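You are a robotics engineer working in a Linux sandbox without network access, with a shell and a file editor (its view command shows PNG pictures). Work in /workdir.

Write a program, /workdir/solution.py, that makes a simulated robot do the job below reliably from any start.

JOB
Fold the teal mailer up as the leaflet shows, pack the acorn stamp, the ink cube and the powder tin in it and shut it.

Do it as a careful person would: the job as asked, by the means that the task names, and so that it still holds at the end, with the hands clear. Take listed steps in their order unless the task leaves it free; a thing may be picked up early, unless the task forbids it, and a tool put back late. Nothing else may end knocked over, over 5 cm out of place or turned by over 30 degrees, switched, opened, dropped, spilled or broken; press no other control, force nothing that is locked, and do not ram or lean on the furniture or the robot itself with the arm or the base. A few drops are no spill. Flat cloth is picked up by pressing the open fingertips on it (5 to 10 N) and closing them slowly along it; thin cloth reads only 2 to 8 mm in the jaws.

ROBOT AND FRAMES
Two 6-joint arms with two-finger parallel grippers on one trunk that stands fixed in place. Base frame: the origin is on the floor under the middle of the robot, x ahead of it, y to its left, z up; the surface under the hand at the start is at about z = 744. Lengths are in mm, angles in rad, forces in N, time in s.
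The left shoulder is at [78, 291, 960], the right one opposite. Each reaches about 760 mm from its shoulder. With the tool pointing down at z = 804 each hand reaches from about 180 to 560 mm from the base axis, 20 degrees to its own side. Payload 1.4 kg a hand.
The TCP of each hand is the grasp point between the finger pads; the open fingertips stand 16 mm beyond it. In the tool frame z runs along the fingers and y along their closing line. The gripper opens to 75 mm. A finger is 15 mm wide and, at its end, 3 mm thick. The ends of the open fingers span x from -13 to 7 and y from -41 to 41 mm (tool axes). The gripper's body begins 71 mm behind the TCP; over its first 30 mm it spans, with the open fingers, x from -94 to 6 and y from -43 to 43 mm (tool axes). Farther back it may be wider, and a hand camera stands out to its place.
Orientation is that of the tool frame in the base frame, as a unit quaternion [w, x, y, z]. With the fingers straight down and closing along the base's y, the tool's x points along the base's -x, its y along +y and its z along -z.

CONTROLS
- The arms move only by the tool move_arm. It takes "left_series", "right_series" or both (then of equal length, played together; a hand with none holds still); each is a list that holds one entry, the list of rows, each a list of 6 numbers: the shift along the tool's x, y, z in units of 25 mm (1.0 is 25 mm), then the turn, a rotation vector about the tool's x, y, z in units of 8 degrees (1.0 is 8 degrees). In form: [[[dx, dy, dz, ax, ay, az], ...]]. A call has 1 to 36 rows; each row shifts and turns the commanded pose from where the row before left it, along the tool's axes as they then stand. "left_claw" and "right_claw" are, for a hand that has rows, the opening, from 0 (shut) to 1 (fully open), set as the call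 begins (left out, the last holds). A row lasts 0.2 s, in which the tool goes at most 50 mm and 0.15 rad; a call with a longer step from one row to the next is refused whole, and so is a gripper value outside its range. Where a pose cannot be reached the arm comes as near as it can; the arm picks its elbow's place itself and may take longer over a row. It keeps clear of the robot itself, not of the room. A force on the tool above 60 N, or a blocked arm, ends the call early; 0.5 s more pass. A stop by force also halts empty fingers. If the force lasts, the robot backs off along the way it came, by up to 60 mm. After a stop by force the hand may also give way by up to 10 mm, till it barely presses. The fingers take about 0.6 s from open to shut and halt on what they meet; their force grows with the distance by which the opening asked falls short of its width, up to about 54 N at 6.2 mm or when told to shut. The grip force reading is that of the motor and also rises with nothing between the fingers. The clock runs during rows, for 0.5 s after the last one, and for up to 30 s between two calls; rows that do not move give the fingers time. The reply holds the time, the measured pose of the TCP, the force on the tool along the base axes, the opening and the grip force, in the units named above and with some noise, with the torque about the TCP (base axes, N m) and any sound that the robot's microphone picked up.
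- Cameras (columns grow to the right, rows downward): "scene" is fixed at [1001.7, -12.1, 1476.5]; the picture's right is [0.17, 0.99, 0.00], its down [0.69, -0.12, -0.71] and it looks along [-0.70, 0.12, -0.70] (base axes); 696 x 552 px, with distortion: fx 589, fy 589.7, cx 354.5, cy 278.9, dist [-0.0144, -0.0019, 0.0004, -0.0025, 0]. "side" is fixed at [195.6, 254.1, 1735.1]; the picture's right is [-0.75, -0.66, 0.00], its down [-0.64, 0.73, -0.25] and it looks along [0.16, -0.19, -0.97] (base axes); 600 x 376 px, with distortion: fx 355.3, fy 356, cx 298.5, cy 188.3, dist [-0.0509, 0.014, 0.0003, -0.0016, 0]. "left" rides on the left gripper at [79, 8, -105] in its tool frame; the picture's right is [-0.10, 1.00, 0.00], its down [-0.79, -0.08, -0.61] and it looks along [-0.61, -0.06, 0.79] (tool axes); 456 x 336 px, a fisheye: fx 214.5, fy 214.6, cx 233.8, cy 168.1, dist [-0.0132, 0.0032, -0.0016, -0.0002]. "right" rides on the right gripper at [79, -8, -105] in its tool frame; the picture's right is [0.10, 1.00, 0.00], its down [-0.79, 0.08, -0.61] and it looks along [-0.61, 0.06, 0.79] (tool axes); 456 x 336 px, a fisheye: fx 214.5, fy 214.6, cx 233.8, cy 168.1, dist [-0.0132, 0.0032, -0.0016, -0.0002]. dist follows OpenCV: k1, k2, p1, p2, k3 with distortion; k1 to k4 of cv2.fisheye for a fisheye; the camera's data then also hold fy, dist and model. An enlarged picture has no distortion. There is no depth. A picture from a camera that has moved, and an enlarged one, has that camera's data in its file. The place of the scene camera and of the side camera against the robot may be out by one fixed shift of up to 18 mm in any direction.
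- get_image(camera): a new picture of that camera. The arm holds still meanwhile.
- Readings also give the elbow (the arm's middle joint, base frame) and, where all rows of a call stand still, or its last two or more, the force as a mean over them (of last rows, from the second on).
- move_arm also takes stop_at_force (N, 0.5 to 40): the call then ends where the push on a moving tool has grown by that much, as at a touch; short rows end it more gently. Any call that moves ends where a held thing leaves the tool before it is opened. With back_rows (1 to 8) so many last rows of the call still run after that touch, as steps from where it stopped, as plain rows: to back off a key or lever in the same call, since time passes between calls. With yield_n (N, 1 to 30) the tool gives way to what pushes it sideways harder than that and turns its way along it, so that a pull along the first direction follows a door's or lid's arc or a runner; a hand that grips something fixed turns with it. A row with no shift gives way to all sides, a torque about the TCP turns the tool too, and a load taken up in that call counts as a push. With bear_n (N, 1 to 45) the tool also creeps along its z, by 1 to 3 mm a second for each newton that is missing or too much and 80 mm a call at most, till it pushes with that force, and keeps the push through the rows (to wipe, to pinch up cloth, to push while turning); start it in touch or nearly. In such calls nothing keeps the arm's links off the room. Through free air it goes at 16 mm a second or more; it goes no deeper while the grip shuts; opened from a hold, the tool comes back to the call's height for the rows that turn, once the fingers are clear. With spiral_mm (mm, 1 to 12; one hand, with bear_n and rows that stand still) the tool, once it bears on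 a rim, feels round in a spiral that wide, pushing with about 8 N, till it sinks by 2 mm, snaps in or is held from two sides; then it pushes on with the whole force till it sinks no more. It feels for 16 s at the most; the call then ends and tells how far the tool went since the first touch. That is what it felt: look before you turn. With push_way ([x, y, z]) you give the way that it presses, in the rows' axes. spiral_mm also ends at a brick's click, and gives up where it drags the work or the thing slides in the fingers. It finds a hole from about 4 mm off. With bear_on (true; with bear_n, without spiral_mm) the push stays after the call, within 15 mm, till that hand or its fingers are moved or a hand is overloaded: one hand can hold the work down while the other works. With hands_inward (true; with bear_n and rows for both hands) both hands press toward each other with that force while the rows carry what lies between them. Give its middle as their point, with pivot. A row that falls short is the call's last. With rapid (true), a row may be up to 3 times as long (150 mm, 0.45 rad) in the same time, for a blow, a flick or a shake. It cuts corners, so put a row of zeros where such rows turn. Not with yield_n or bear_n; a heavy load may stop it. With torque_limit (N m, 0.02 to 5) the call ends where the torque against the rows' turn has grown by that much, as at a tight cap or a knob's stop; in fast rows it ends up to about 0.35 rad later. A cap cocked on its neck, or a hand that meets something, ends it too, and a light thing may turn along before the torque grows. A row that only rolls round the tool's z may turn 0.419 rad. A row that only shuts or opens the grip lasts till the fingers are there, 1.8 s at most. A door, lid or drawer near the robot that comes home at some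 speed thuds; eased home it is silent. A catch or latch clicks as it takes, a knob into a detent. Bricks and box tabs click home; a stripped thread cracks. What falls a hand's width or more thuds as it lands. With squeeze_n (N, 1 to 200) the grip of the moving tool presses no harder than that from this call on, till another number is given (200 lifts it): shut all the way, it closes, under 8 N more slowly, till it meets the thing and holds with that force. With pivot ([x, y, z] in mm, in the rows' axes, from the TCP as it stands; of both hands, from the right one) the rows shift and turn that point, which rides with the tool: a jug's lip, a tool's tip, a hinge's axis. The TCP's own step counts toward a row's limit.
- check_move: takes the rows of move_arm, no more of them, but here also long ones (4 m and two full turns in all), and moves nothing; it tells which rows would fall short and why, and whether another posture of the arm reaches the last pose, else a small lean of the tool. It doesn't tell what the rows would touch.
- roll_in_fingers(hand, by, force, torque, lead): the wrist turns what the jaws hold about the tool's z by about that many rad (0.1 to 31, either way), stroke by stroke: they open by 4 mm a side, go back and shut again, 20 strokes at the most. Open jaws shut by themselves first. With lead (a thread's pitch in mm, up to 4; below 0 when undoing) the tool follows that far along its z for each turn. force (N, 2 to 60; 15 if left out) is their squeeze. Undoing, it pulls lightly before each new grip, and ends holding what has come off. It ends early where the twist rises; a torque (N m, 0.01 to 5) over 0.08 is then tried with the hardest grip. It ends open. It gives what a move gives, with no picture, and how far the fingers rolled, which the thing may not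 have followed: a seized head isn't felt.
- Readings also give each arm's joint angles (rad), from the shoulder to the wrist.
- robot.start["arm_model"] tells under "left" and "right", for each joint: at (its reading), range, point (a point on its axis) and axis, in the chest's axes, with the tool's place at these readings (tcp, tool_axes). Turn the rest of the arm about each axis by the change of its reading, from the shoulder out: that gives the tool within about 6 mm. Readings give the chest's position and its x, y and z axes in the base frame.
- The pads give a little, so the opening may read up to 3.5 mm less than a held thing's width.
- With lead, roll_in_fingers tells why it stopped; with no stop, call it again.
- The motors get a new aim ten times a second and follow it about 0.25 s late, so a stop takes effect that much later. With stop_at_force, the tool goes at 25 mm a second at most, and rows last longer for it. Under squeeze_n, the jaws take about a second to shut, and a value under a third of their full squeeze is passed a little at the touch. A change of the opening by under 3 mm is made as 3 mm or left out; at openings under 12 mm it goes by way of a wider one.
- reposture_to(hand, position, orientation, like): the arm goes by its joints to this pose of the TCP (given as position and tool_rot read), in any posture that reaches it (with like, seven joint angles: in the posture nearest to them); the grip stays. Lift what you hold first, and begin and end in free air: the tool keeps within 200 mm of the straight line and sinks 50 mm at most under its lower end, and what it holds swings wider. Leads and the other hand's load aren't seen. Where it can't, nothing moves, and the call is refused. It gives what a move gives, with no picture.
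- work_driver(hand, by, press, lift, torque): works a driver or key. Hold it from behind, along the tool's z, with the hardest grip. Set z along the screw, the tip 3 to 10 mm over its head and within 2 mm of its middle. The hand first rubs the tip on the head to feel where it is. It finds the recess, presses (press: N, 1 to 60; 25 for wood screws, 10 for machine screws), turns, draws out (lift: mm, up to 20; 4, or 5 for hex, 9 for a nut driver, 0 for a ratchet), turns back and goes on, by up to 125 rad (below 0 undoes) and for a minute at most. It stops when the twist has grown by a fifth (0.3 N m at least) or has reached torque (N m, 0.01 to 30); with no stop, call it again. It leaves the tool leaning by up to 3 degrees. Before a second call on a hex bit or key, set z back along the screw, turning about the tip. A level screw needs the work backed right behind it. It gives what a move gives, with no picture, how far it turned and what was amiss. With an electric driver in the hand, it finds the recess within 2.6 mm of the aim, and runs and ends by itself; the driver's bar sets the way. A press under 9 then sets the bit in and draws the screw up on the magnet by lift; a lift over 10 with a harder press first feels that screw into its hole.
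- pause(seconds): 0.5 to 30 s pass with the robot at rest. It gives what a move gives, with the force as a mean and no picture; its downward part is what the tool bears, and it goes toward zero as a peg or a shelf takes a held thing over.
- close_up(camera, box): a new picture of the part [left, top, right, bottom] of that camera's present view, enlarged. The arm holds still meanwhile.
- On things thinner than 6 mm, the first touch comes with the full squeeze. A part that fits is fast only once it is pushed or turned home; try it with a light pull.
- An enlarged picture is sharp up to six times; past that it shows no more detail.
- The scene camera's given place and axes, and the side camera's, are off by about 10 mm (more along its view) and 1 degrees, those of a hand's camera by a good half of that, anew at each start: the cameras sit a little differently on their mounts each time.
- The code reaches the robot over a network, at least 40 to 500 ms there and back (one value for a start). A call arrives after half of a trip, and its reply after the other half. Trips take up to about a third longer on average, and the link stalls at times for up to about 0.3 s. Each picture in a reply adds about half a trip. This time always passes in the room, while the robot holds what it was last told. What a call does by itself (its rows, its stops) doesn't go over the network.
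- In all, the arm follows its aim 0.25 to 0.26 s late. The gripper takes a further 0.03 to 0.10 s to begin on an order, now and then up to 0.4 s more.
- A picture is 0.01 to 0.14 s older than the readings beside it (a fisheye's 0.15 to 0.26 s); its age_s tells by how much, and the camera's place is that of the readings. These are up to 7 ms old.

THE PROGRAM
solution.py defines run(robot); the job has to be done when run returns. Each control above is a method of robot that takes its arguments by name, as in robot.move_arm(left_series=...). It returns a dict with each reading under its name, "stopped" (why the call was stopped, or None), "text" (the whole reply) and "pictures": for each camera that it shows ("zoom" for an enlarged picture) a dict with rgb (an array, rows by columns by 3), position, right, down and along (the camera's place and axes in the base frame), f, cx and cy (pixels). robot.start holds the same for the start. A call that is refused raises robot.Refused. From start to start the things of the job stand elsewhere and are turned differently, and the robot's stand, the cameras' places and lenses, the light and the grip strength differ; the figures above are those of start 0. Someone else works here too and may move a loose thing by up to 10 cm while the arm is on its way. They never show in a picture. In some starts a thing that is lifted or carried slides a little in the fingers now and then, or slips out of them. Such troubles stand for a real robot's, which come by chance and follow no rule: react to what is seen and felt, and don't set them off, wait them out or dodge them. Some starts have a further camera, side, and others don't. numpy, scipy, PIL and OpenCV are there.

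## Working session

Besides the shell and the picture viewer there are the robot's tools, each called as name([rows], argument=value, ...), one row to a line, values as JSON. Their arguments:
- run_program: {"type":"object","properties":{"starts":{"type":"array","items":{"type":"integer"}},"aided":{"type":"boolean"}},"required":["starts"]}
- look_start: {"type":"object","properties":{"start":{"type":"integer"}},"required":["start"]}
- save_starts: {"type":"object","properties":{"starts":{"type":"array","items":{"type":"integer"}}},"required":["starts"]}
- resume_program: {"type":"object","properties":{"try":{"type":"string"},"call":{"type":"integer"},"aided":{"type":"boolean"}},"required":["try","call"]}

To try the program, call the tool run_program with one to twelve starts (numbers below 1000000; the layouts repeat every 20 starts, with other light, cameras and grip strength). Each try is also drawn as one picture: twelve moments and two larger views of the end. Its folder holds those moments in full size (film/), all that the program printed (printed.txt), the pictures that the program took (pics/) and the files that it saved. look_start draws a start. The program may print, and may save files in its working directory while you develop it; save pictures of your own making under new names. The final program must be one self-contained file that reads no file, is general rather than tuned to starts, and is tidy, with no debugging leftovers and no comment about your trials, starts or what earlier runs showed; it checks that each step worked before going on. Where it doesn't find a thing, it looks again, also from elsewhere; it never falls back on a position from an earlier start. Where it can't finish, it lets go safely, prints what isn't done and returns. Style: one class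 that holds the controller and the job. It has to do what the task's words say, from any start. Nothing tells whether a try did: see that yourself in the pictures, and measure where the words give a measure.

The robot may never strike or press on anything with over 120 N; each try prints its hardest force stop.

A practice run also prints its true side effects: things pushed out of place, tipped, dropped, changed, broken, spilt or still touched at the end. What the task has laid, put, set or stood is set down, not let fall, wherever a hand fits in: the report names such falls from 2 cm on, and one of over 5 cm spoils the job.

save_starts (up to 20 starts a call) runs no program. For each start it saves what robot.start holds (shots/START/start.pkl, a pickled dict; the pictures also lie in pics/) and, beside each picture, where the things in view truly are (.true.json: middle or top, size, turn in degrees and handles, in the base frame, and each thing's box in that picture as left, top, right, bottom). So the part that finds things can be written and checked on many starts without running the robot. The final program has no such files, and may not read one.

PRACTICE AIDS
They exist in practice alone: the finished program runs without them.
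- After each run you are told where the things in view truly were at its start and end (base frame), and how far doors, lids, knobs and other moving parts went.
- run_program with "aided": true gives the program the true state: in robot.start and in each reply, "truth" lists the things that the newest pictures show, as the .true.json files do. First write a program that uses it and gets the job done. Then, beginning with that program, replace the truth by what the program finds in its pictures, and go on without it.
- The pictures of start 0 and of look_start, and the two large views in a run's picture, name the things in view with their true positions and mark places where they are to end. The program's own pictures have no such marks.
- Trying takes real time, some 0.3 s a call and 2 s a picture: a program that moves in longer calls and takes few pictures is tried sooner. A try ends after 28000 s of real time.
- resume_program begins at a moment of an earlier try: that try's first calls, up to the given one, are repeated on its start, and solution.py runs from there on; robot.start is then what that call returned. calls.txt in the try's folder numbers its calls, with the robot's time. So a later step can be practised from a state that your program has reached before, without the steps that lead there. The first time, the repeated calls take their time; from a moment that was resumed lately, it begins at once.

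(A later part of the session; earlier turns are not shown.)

```bash
cd /workdir; wc -l dev/sol.py dev/hook.py; tail -40 /tmp/o.txt
```

```text
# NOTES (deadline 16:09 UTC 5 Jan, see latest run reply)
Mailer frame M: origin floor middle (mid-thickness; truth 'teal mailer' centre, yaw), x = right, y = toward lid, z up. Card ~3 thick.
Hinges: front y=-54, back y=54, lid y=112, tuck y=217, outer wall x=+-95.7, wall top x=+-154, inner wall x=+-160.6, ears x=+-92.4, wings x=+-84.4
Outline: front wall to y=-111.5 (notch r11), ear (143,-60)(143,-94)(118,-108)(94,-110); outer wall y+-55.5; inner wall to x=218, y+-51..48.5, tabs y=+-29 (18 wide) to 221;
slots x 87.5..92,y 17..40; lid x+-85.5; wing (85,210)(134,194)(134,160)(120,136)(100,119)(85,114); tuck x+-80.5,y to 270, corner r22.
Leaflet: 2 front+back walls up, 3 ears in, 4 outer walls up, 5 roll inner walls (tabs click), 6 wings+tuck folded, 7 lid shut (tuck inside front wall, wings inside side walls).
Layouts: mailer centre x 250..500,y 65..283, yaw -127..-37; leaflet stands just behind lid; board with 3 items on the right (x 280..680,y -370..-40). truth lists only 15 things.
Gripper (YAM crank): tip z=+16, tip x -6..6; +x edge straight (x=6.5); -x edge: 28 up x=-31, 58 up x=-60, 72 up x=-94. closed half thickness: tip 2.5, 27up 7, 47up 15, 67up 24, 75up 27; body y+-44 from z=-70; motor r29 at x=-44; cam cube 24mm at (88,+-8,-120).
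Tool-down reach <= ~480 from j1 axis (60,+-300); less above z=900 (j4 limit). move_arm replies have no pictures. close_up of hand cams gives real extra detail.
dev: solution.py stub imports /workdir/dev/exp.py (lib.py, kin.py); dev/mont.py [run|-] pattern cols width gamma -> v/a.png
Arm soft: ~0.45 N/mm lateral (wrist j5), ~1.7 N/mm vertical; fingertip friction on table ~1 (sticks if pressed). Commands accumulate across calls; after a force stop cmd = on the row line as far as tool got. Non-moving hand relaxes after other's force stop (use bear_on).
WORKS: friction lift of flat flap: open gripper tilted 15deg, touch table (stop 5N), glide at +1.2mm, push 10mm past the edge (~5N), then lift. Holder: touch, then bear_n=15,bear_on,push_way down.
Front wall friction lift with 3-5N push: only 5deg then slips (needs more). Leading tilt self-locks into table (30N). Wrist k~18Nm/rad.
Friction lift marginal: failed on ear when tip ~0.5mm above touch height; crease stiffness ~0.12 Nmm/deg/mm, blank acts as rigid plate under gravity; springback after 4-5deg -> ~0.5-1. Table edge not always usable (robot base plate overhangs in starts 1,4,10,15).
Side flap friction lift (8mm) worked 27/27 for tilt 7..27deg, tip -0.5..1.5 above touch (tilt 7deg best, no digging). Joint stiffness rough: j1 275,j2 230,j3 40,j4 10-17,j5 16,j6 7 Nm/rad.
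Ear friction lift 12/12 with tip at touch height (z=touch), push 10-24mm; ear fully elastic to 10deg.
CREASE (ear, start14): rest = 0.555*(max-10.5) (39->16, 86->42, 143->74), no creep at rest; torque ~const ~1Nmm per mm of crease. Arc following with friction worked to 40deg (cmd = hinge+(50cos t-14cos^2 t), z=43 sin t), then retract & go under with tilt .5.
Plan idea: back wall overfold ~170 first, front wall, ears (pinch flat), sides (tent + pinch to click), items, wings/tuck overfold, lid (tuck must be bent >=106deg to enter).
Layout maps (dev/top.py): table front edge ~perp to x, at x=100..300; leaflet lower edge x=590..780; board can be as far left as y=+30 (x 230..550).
Front wall friction lift WORKS with 11-15N push in line with holder (40N), using compliance feed-forward c.loaded(); 7N fails. Self-collision check acts on COMMANDED pose (~10-15mm margin), reported only in text ("out of reach ... would meet the other arm"), 'stopped' stays None.
 1325 dev/sol.py
  141 dev/hook.py
 1466 total
 753 L -125 1 71 e 0 1 -1 F 0 0 -1 g0 R 124 0 71 e -1 0 -1 F 0 0 -1 g0 | yaw=-92
   X=385 Y=129 Z=737 yaw=-92
== 2 raise the front wall, from call 15
 823 R 37 99 5 e 2 -1 -1 F 0 -1 31 g0 |  {Rpad-/bw:26 Rpad+/bw:4}
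 787 L -28 -111 -1 e 2 0 0 F 1 -9 2 g53 |  {Lpad+/fw:4 Lpad-/table:2 Lpad-/fw:4}
 792 L -30 -104 44 e 0 1 0 F 1 -8 -1 g53 | fw=3 bw=14 X=387 Z=751 tilt=15
 792 L -29 -12 151 e 1 1 0 F 0 -7 6 g53 | bw=64 X=417 Z=786 tilt=65
 796 L -30 -16 162 e 0 1 -1 F -1 1 -1 g52 | fw=0 bw=26 X=391 Z=761 tilt=26
 836 L -30 -125 51 e 0 0 1 F -2 1 2 g52 | bw=24
 837 L -28 1 133 e 2 1 1 F 0 -5 1 g53 | fw=3 bw=68 X=420 Z=788 tilt=69 {Lpad-/fw:5}
 843 L -29 6 130 e 1 0 -1 F -1 -1 -2 g4 | fw=10 bw=66 X=418 tilt=67 {Lpad-/fw:43 Lpad+/fw:51}
 846 L -29 -32 99 e 1 2 2 F -1 -1 3 g4 | fw=44 bw=39 X=398 Z=772 tilt=39 {Lfin+/fw:10 Lfin-/fw:16}
 847 R 35 100 7 e 0 0 0 F 1 -2 1 g0 | X=401
 849 L -30 -51 32 e 0 3 1 F 0 2 1 g4 | fw=89 bw=27 X=388 Y=131 Z=738 tilt=1
   place 385 129 -92 -> 380 130 -84 room [99.]
 725 L -22 -57 32 e 1 5 1 F 1 2 2 g3 | X=386 yaw=-84
 855 R 138 -2 2 e 3 -2 -2 F 1 1 40 g0 | rwt=2 {Rpad+/row:38 Rpad-/row:5}
 856 L -28 -66 28 e 2 1 0 F 3 2 -2 g3 | fw=65
 857 L -30 -67 28 e 0 0 0 F 0 0 -1 g38 | fw=59
   fw=59 bw=26 rwt=2 X=386 Y=130 Z=737 yaw=-85
== 3 crease the front wall, from call 43
 873 L -21 -48 40 e 4 -12 -1 F 2 -8 1 g38 | fw=100 {Lpad-/fw:6}
 874 L -23 -35 38 e 2 -17 -2 F 1 -8 6 g38 | fw=111 X=392 yaw=-87
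 812 L -23 -27 34 e 2 -12 -2 F 2 -6 9 g38 | fw=125
 812 L -23 -23 31 e 2 -10 -2 F 2 -4 10 g38 | fw=132
 812 L -23 -20 28 e 2 -9 -3 F 3 -4 11 g38 | fw=139 {floor/lfe:2 floor/rfe:2 lfe/low:1 rfe/row:1}
 812 L -23 -18 25 e 2 -8 -3 F 3 -3 13 g38 | fw=145 lfe=-2 rfe=-2 {floor/lfe:8 floor/rfe:8}
 812 L -23 -16 22 e 2 -8 -3 F 3 -3 16 g38 | fw=150 lfe=-6 rfe=-6 {floor/lfe:21 floor/rfe:21}
 812 L -23 -15 19 e 2 -8 -3 F 3 -2 19 g37 | fw=155 lfe=-14 rfe=-14
 812 L -23 -13 15 e 2 -7 -5 F 4 -1 18 g37 | fw=162 lfe=-27 rfe=-27
 812 L -23 -12 9 e 2 -7 -8 F 6 2 12 g37 | fw=172 lfe=-52 rfe=-52
 812 L -23 -11 5 e 2 -7 -8 F 6 2 14 g37 | fw=177 lfe=-57 rfe=-57
 876 L -25 -63 53 e 0 -1 0 F -1 3 -1 g38 | fw=92 lfe=-48 rfe=-48
   fw=92 bw=26 lfe=-48 rfe=-48 rwt=2 X=392 Y=131 Z=737 yaw=-87
== 4 raise the back wall, from call 59
 888 L -108 214 44 e -1 0 1 F -1 1 1 g60 | bw=22 {Lpad+/llw:2}
 889 L -102 86 130 e -2 4 1 F -2 5 2 g60 | fw=90 bw=74 l=7 llw=2 {Lpad-/llw:4}
 896 L -102 60 84 e -2 -4 2 F -3 3 2 g0 | bw=80 l=2 llw=-1 X=387 yaw=-85 {Lpad-/llw:49 Lpad+/llw:49}
FAILED 4 raise the back wall the lid's wing isn't between the fingers
real 15
```

```bash
cd /workdir; sed -n 1,420p dev/sol.py
```

```text
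"""Folds the teal mailer, packs the three things in it and shuts it.

Places on the mailer are given in its own frame: origin in the middle of the floor, x to the right,
y toward the lid, z up. Lengths are in mm, forces in N and fold angles in degrees.
"""
import re
from collections import namedtuple
from functools import partial

import cv2
import numpy as np
from scipy.optimize import least_squares
from scipy.spatial.transform import Rotation

LEFT, RIGHT = HANDS = ('left', 'right')
SIDE = {LEFT: -1, RIGHT: 1}
OTHER = {LEFT: RIGHT, RIGHT: LEFT}
X, Y, Z = np.eye(3)
ZERO = np.zeros(3)
JOINTS = [0, 1, 3, 4, 5, 6]
STIFFNESS = np.array([280, 280, 280, 14.5, 12, 8]) * 1e3    # of the joints, N mm per rad
TIP = 16 * Z
# Sections through a finger in the tool frame: z, least x, inner y, outer y.
FINGER = [(16, -7, 0, 2.5), (-11, -30, 0, 7), (-42, -60, 1, 20), (-70, -94, 1, 27)]
ROUNDING = np.array([.6, -.4, 2.4])    # the rounded fingertips lie so much beyond where their outline puts them
# Balls that make up forearm, wrist and hand: how many joints move each, its middle in its link's frame, its radius.
BULK = np.array([(3, x, 0, 59 - .23 * x, 43) for x in (60, 110, 160, 210, 256)]
                + [(4, x, 0, -73, 33) for x in (0, 36, 72)]
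                + [(6, -44, 0, z, 32) for z in (-95, -130, -165)] + [(6, 88, 0, -120, 18), (6, 45, 0, -122, 14)]
                + [(6, x, y, -72, 15) for x in (-8, -44, -80) for y in (-30, 30)])
# The estimate holds 18 errors for each arm (joints, tool, base), then the mailer's x, y, z and yaw.
ERRORS = {LEFT: slice(0, 18), RIGHT: slice(18, 36)}
PLACE = slice(36, 40)
CHART = np.arange(130, 860, 2.), np.arange(-300, 600, 2.)    # the x and y of the table that are mapped

STAMP, CUBE, TIN = THINGS = 'acorn stamp', 'ink cube', 'powder tin'
BLOCKS = {STAMP: ((50, 38, 20), 17), CUBE: ((37, 37, 18), 11)}    # size, and how far down it is warm in colour

Thing = namedtuple('Thing', 'match foot angle sides')
Panel = namedtuple('Panel', 'parent hinge axis outline')
Aim = namedtuple('Aim', 'point axes tip force')


def vec(*values):
    return np.array(values, float)


def unit(v):
    return v / (np.linalg.norm(v, axis=-1, keepdims=True) + 1e-12)


def sin(degrees):
    return np.sin(np.radians(degrees))


def cos(degrees):
    return np.cos(np.radians(degrees))


def rot(vector):
    return cv2.Rodrigues(np.asarray(vector, float))[0]


def rotvec(matrix):
    return Rotation.from_matrix(matrix).as_rotvec()


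def cross(v):
    return np.array([[0, -v[2], v[1]], [v[2], 0, -v[0]], [-v[1], v[0], 0]])


def carry(offset):
    """Matrix that carries a small shift and turn over to a point at this offset."""
    matrix = np.eye(6)
    matrix[:3, 3:] = -cross(offset)
    return matrix


def facing(along, camera):
    """Tool axes with the fingers along one direction and the camera on the side of another."""
    z = unit(along)
    y = unit(cross(z) @ camera)
    return np.column_stack([cross(y) @ z, y, z])


def leaning(to_x, to_y, camera):
    """Tool axes with the fingers pointing down and by so many degrees toward x and y."""
    return facing(vec(sin(to_x) / cos(to_x), sin(to_y) / cos(to_y), -1), camera)


def pad(axes, way, claw):
    """The end of the finger that comes last when the open gripper goes this way."""
    return TIP - 37.5 * claw * np.sign(axes[:, 1] @ way) * Y


def swung(way, angle):
    """For a panel whose hinge lies this way from its edge: the way to the hinge, and onward, at this angle."""
    return way * cos(angle) - Z * sin(angle), way * sin(angle) + Z * cos(angle)


def blank():
    """The mailer's panels as they lie flat, parents first, outlines anticlockwise."""
    def whole(half):
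        return half + [(-x, y) for x, y in half[::-1]]

    panels = {
        'floor': Panel(None, 54 * Y, -X, whole([(95.7, -54), (95.7, 54)])),
        'front': Panel('floor', -54 * Y, -X,
                       whole([(4, -101), (9, -105), (11, -111.5), (92.4, -111.5), (92.4, -54)])),
        'back': Panel(None, 54 * Y, X, whole([(92.4, 54), (92.4, 112)])),
        'lid': Panel('back', 112 * Y, X, whole([(84.4, 112), (84.4, 217)])),
        'tuck': Panel('lid', 217 * Y, X, whole([(80.5, 217), (80.5, 248), (77.6, 259), (69.5, 267), (58.5, 270)])),
    }
    ear = [(92.4, 57.7), (143, 60), (143, 94), (118, 108), (92.4, 110)]
    for hand, k in SIDE.items():
        for name, parent, outline in (
                ('wing', 'lid', [(84.4, 114), (100, 119), (120, 136), (134, 160), (134, 194), (84.4, 210)]),
                ('front ear', 'front', [(x, -y) for x, y in ear[::-1]]),
                ('back ear', 'back', ear),
                ('outer', 'floor', [(95.7, -55.5), (154, -55.5), (154, 55.5), (95.7, 55.5)]),
                ('top', hand + ' outer', [(154, -51), (160.6, -51), (160.6, 51), (154, 51)]),
                ('inner', hand + ' top', [(160.6, -51), (218, -48.5), (218, 48.5), (160.6, 51)])):
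            panels[f'{hand} {name}'] = Panel(parent, k * outline[0][0] * X, -k * Y,
                                             [(k * x, y) for x, y in outline][::k])
    return panels


def rims():
    """Points along all panel edges: their panel's number, their place and the way out."""
    rows = []
    for number, panel in enumerate(PANELS.values()):
        corners = np.array(panel.outline, float)
        for start, edge in zip(corners, np.roll(corners, -1, 0) - corners):
            count, along = max(1, round(np.linalg.norm(edge) / 5)), unit(edge)
            rows += [(number, *(start + edge * (i + .5) / count), 0, along[1], -along[0], 0) for i in range(count)]
    rows = np.array(rows)
    return rows[:, 0].astype(int), rows[:, 1:4], rows[:, 4:]


PANELS = blank()
NUMBER = {name: i for i, name in enumerate(PANELS)}
RIM_PANEL, RIM, RIM_OUT = rims()


def project(camera, points):
    """Pixels at which a camera sees points of the base frame."""
    points = points - camera['position']
    x, y, z = (points @ camera[axis] for axis in ('right', 'down', 'along'))
    d = camera.get('dist', np.zeros(5))
    if camera.get('model') == 'fisheye':
        r = np.hypot(x, y) + 1e-9
        t = np.minimum(np.arctan2(r, z), 1.7)
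        scale = t * np.polyval([d[3], d[2], d[1], d[0], 1], t * t) / r
    else:
        z = np.maximum(z, 1)
        scale = np.polyval([d[1], d[0], 1], np.minimum((x * x + y * y) / (z * z), 1.5)) / z
    return np.stack([camera['f'] * x * scale + camera['cx'],
                     camera.get('fy', camera['f']) * y * scale + camera['cy']], -1)


def shifted(camera, motion):
    """The camera after a shift and a turn about its own place."""
    turn = rot(motion[3:6])
    return dict(camera, position=camera['position'] + motion[:3],
                **{axis: turn @ camera[axis] for axis in ('right', 'down', 'along')})


def sample(image, pixels):
    """Values of an image at a table of pixels; NaN outside it."""
    return cv2.remap(image, pixels.astype('f4'), None, cv2.INTER_LINEAR, borderValue=(np.nan,) * 3)


def distance(mask):
    """How many pixels each pixel lies from the mask."""
    return cv2.distanceTransform((~mask).astype('u1'), cv2.DIST_L2, 5).clip(0, 1e4)


def grid(xs, ys, z):
    return np.stack(np.broadcast_arrays(xs[:, None], ys[None], float(z)), -1)


class Trouble(Exception):
    """A step didn't work."""


class Job:
    def __init__(self, robot):
        self.robot = robot
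        self.readings = robot.start
        self.arms = {}
        for hand in HANDS:
            model, chest = robot.start['arm_model'][hand], robot.start['chest position']
            arm = {key: np.array(model[key], float)[JOINTS] for key in ('at', 'range', 'point', 'axis')}
            arm.update(point=arm['point'] + chest, axis=unit(arm['axis']), tcp=np.add(model['tcp'], chest),
                       axes=rot(rotvec(np.transpose(model['tool_axes']))))
            arm['range'] += [.03, -.03]
            arm['range'][2, 0] = .6
            self.arms[hand] = arm
        self.estimate = np.r_[np.zeros(36), 380, 170, 742, -np.pi / 2]
        spread = np.r_[np.radians([1, 1, 2, 3, 3, 3]), [3] * 3, [.015] * 3, [6] * 3, [.015] * 3]
        self.doubt = np.diag(np.r_[spread, spread, 30, 30, 12, .1] ** 2)
        self.folds, self.play = np.zeros(len(PANELS)), np.zeros(len(PANELS))
        self.mount = {hand: np.zeros(6) for hand in HANDS}
        self.table_hue = {}
        self.labels = np.full((1200, 1200), 255, 'u1')
        for number, panel in enumerate(PANELS.values()):
            cv2.fillPoly(self.labels, [np.round(np.array(panel.outline) * 2 + 600).astype('i4')], number)
        self.command = {hand: self.read_pose(hand) for hand in HANDS}
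        self.posture = {hand: self.joints(hand) for hand in HANDS}
        self.wound = dict(self.posture)
        self.aims = {hand: Aim(*self.read_pose(hand), ZERO, ZERO) for hand in HANDS}
        self.claw = {hand: 1. for hand in HANDS}
        self.clicks = 0
        self.room = None
        self.things, self.slots = {}, {}

    # ---- Where the arms are

    def joints(self, hand):
        return np.array(self.readings[hand + '_joint angles'])[JOINTS]

    def gap(self, hand):
        return self.readings[hand + '_finger_gap']

    def read_pose(self, hand):
        return (np.array(self.readings[hand + '_position'], float),
                Rotation.from_quat(np.roll(self.readings[hand + '_tool_rot'], -1)).as_matrix())

    def links(self, hand, q):
        """A point on each joint's axis, these axes, the TCP and the tool's axes, as the motors would read them."""
        arm = self.arms[hand]
        turn, shift, points, axes = np.eye(3), ZERO, [], []
        for point, axis, angle in zip(arm['point'], arm['axis'], q - arm['at']):
            points.append(turn @ point + shift)
            axes.append(turn @ axis)
            turn = turn @ rot(axis * angle)
            shift = points[-1] - turn @ point
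        return np.array(points), np.array(axes), turn @ arm['tcp'] + shift, turn @ arm['axes']

    def chain(self, hand, q):
        """TCP, tool axes and Jacobian at these joint angles."""
        points, axes, tcp, tool = self.links(hand, q)
        return tcp, tool, np.hstack([np.cross(axes, tcp - points), axes]).T

    def balls(self, hand, q):
        """The middles of an arm's balls, and how each joint moves them."""
        points, axes, tcp, tool = self.links(hand, q)
        frames = {count: (points[count - 1], np.column_stack([x, axes[1], cross(x) @ axes[1]]))
                  for count, x in ((3, unit(points[3] - points[2])), (4, axes[4]))}
        frames[6] = tcp, tool
        middles = np.vstack([origin + BULK[BULK[:, 0] == count, 1:4] @ turn.T for count, (origin, turn) in frames.items()])
        return middles, np.cross(axes, middles[:, None] - points) * (np.arange(6) < BULK[:, :1])[..., None]

    def error_basis(self, hand, tcp, axes, jacobian):
        """How each of an arm's errors shifts and turns its tool."""
        return np.hstack([jacobian, np.kron(np.eye(2), axes), carry(tcp - self.arms[hand]['point'][0])])

    def corrected(self, hand, tcp, axes, jacobian):
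        error = self.error_basis(hand, tcp, axes, jacobian) @ self.estimate[ERRORS[hand]]
        return tcp + error[:3], rot(error[3:]) @ axes

    def pose(self, hand):
        """Where the tool truly is."""
        return self.corrected(hand, *self.read_pose(hand), self.chain(hand, self.joints(hand))[2])

    def frame(self):
        place = self.estimate[PLACE]
        return place[:3].copy(), rot(place[3] * Z)

    def tip(self, hand):
        """Where the point of the tool that was last aimed has got to, in the mailer's frame."""
        (tcp, axes), (origin, turn) = self.pose(hand), self.frame()
        return (tcp + axes @ self.aims[hand].tip - origin) @ turn

    # ---- Moving

    def aim(self, point, axes, force=ZERO, tip=TIP):
        """An aim in the mailer's frame: the tool's point `tip` is at `point` and pushes with `force`."""
        origin, turn = self.frame()
        return Aim(origin + turn @ point, turn @ axes, tip, turn @ force)

    def solve(self, hand, aim):
        """The pose to command for an aim, so that the soft joints give its force.

        The point is met; the tool's lean gives way to the joints' ends, the other arm, the base plate and the table.
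        """
        q, (low, high) = self.posture[hand], self.arms[hand]['range'].T
        others, radii = self.balls(OTHER[hand], self.wound[OTHER[hand]])[0], BULK[:, 4]
        for _ in range(25):
            read = self.chain(hand, q)
            tcp, axes = self.corrected(hand, *read)
            jacobian = carry(axes @ aim.tip) @ read[2]
            wound = q + aim.force @ jacobian[:3] / STIFFNESS
            over = wound - np.clip(wound, low + .02, high - .02)
            middles, levers = self.balls(hand, wound)
            off_plate = np.maximum(middles - (130, 0, 840), 1) * (1, 0, 1)
            off_table = (middles + (q - wound) @ levers - self.frame()[0] + 100) * Z
            away = np.hstack([middles[:, None] - others, off_plate[:, None], off_table[:, None]])
            short = radii[:, None] + np.r_[radii + 24, 42, 112] - np.linalg.norm(away, axis=2)
            near = np.nonzero(short > 0)
            rows = [jacobian[:3], 20 * jacobian[3:], 300 * np.diag(over != 0), 3 * np.eye(6),
                    np.einsum('nk,njk->nj', unit(away[near]), levers[near[0]])]
            misses = [aim.point - tcp - axes @ aim.tip, 20 * rotvec(aim.axes @ axes.T), -300 * over, np.zeros(6),
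                      short[near]]
            step = np.linalg.lstsq(np.vstack(rows), np.concatenate(misses), rcond=None)[0]
            q = q + step * min(1, .2 / (abs(step).max() + 1e-9))
            if abs(step).max() < 1e-3:
                break
        self.posture[hand], self.wound[hand] = q, np.clip(wound, low, high)
        return self.links(hand, self.wound[hand])[2:]

    def route(self, hand, aims, step):
        """Poses to command on the way through these aims; the roll takes the way that the wrist allows."""
        def tilt_and_roll(aim):
            tilt = cross(-Z) @ aim.axes[:, 2]
            tilt = unit(tilt) * np.arctan2(np.linalg.norm(tilt), -aim.axes[2, 2])
            camera, home = rot(-tilt) @ aim.axes[:, 0], self.arms[hand]['point'][0] - aim.point
            easy = np.arctan2(-home[1], -home[0]) + np.pi
            return np.r_[tilt[:2], easy + (np.arctan2(camera[1], camera[0]) - easy + np.pi) % (2 * np.pi) - np.pi]

        poses = []
        for goal in aims:
            start = self.aims[hand]
            a, b = tilt_and_roll(start), tilt_and_roll(goal)
            length = np.linalg.norm(goal.point - start.point)
            count = 1 + int(max(length / step, np.linalg.norm(b - a) / .115))
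            for t in np.arange(1, count + 1) / count:
                turn = a + (b - a) * t
                between = Aim(*(u + (v - u) * t for u, v in zip(start, goal)))
                between = between._replace(axes=rot([*turn[:2], 0]) @ rot(turn[2] * Z) @ np.diag([1., -1, -1]))
                poses.append(self.solve(hand, between))
            self.aims[hand] = goal
        return poses

    def spread_out(self, goals, step):
        """Puts poses between these, so that no row is too long."""
        poses, last = [], self.command
        for goal in goals:
            ways = {hand: (p - last[hand][0], rotvec(r @ last[hand][1].T)) for hand, (p, r) in goal.items()}
            count = 1 + int(max(max(np.linalg.norm(shift) / (1.4 * step), np.linalg.norm(turn) / .14)
                                for shift, turn in ways.values()))
            for t in np.arange(1, count + 1) / count:
                poses.append({hand: (last[hand][0] + shift * t, rot(turn * t) @ last[hand][1])
                              for hand, (shift, turn) in ways.items()})
            last = goal
        return poses

    def send(self, poses, options):
        arguments = dict(options)
        for hand in poses[0]:
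            rows = []
            for pose in poses:
                (p, r), (p1, r1) = self.command[hand], pose[hand]
                rows.append(np.r_[(p1 - p) @ r / 25, np.degrees(rotvec(r.T @ r1)) / 8].tolist())
                self.command[hand] = pose[hand]
            arguments.update({hand + '_series': [rows], hand + '_claw': float(self.claw[hand])})
        self.readings = self.robot.move_arm(**arguments)
        self.clicks += ''.join(re.findall('heard:.*', self.readings['text'])).count('click')
        return self.readings['stopped'] or ('an arm fell short' if 'out of reach' in self.readings['text'] else None)

    def move(self, aims, step=30, claws=None, **options):
        """Takes each hand of `aims` through its list, at about `step` mm a row."""
        self.claw.update(claws or {})
        routes = {hand: self.route(hand, aims[hand], step) for hand in aims}
        todo = self.spread_out([{hand: route[min(i, len(route) - 1)] for hand, route in routes.items()}
                                for i in range(max(map(len, routes.values())))], step)
        while todo:
            stop = self.send(todo[:36], options)
            if not stop:
                del todo[:36]
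                continue
            kept, self.command = self.command, {hand: self.read_pose(hand) for hand in HANDS}
            if 'held thing' not in stop:
                raise Trouble(stop)
            row = int(re.search(r'\d+|$', stop).group() or 1)
            todo, options = self.spread_out([{**kept, **goal} for goal in todo[row - 1:]], step), {}

    def go(self, hand, *aims, step=30, claw=None, **options):
        self.move({hand: aims}, step, None if claw is None else {hand: claw}, **options)

    def to(self, hand, axes, *points, tip=TIP, **options):
        self.go(hand, *[self.aim(point, axes, tip=tip) for point in points], **options)

    def shift(self, hand, *shifts, **options):
        """Stops pushing and goes to these offsets from the last aim."""
        aim, turn = self.aims[hand], self.frame()[1]
        self.go(hand, *[aim._replace(point=aim.point + turn @ shift, force=ZERO) for shift in shifts], **options)

    def grip(self, hand, claw, **options):
        self.go(hand, *[self.aims[hand]] * 3, claw=claw, **options)

    def park(self, *hands):
        self.move({hand: [Aim(vec(300, 50 - 350 * SIDE[hand], 934), leaning(0, 0, -X), TIP, ZERO)] for hand in hands})

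    # ---- Seeing the mailer

    def picture(self, hand, box=None):
        """A new picture of a hand's camera, whose place is corrected for its mount and for the arm's errors."""
        if box is None:
            camera = self.robot.get_image(camera=hand)['pictures'][hand]
        else:
            camera = self.robot.close_up(camera=hand, box=box)['pictures']['zoom']
        (read, read_axes), (tcp, axes) = self.read_pose(hand), self.pose(hand)
        camera = shifted(dict(camera, name=hand), np.kron(np.eye(2), read_axes) @ self.mount[hand])
        place = tcp + axes @ read_axes.T @ (camera['position'] - read)
        return shifted(camera, np.r_[place - camera['position'], rotvec(axes @ read_axes.T)])

    def finger_hull(self, camera, hand, side, sections):
        tcp, axes = self.pose(hand)
        corners = [(x, side * (y + self.gap(hand) / 2), z) for z, least, *ys in sections for x in (least, 6.7) for y in ys]
        return cv2.convexHull(np.round(16 * project(camera, tcp + corners @ axes.T)).astype('i4'))

    def find_mount(self, hand):
        """Finds how the hand's camera sits on its mount from where it sees the open fingertips."""
        camera = self.picture(hand, [140, 95, 325, 235])
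        tcp, axes = self.pose(hand)
        light = np.log(camera['rgb'][..., 1:].astype('f4').sum(2) + 20)
        tips = tcp + [(6.7, side * (self.gap(hand) / 2 + 1), 16) for side in (-1, 1)] @ axes.T
        seen = project(camera, tips)
        for side, pixel in zip((-1, 1), seen):
```

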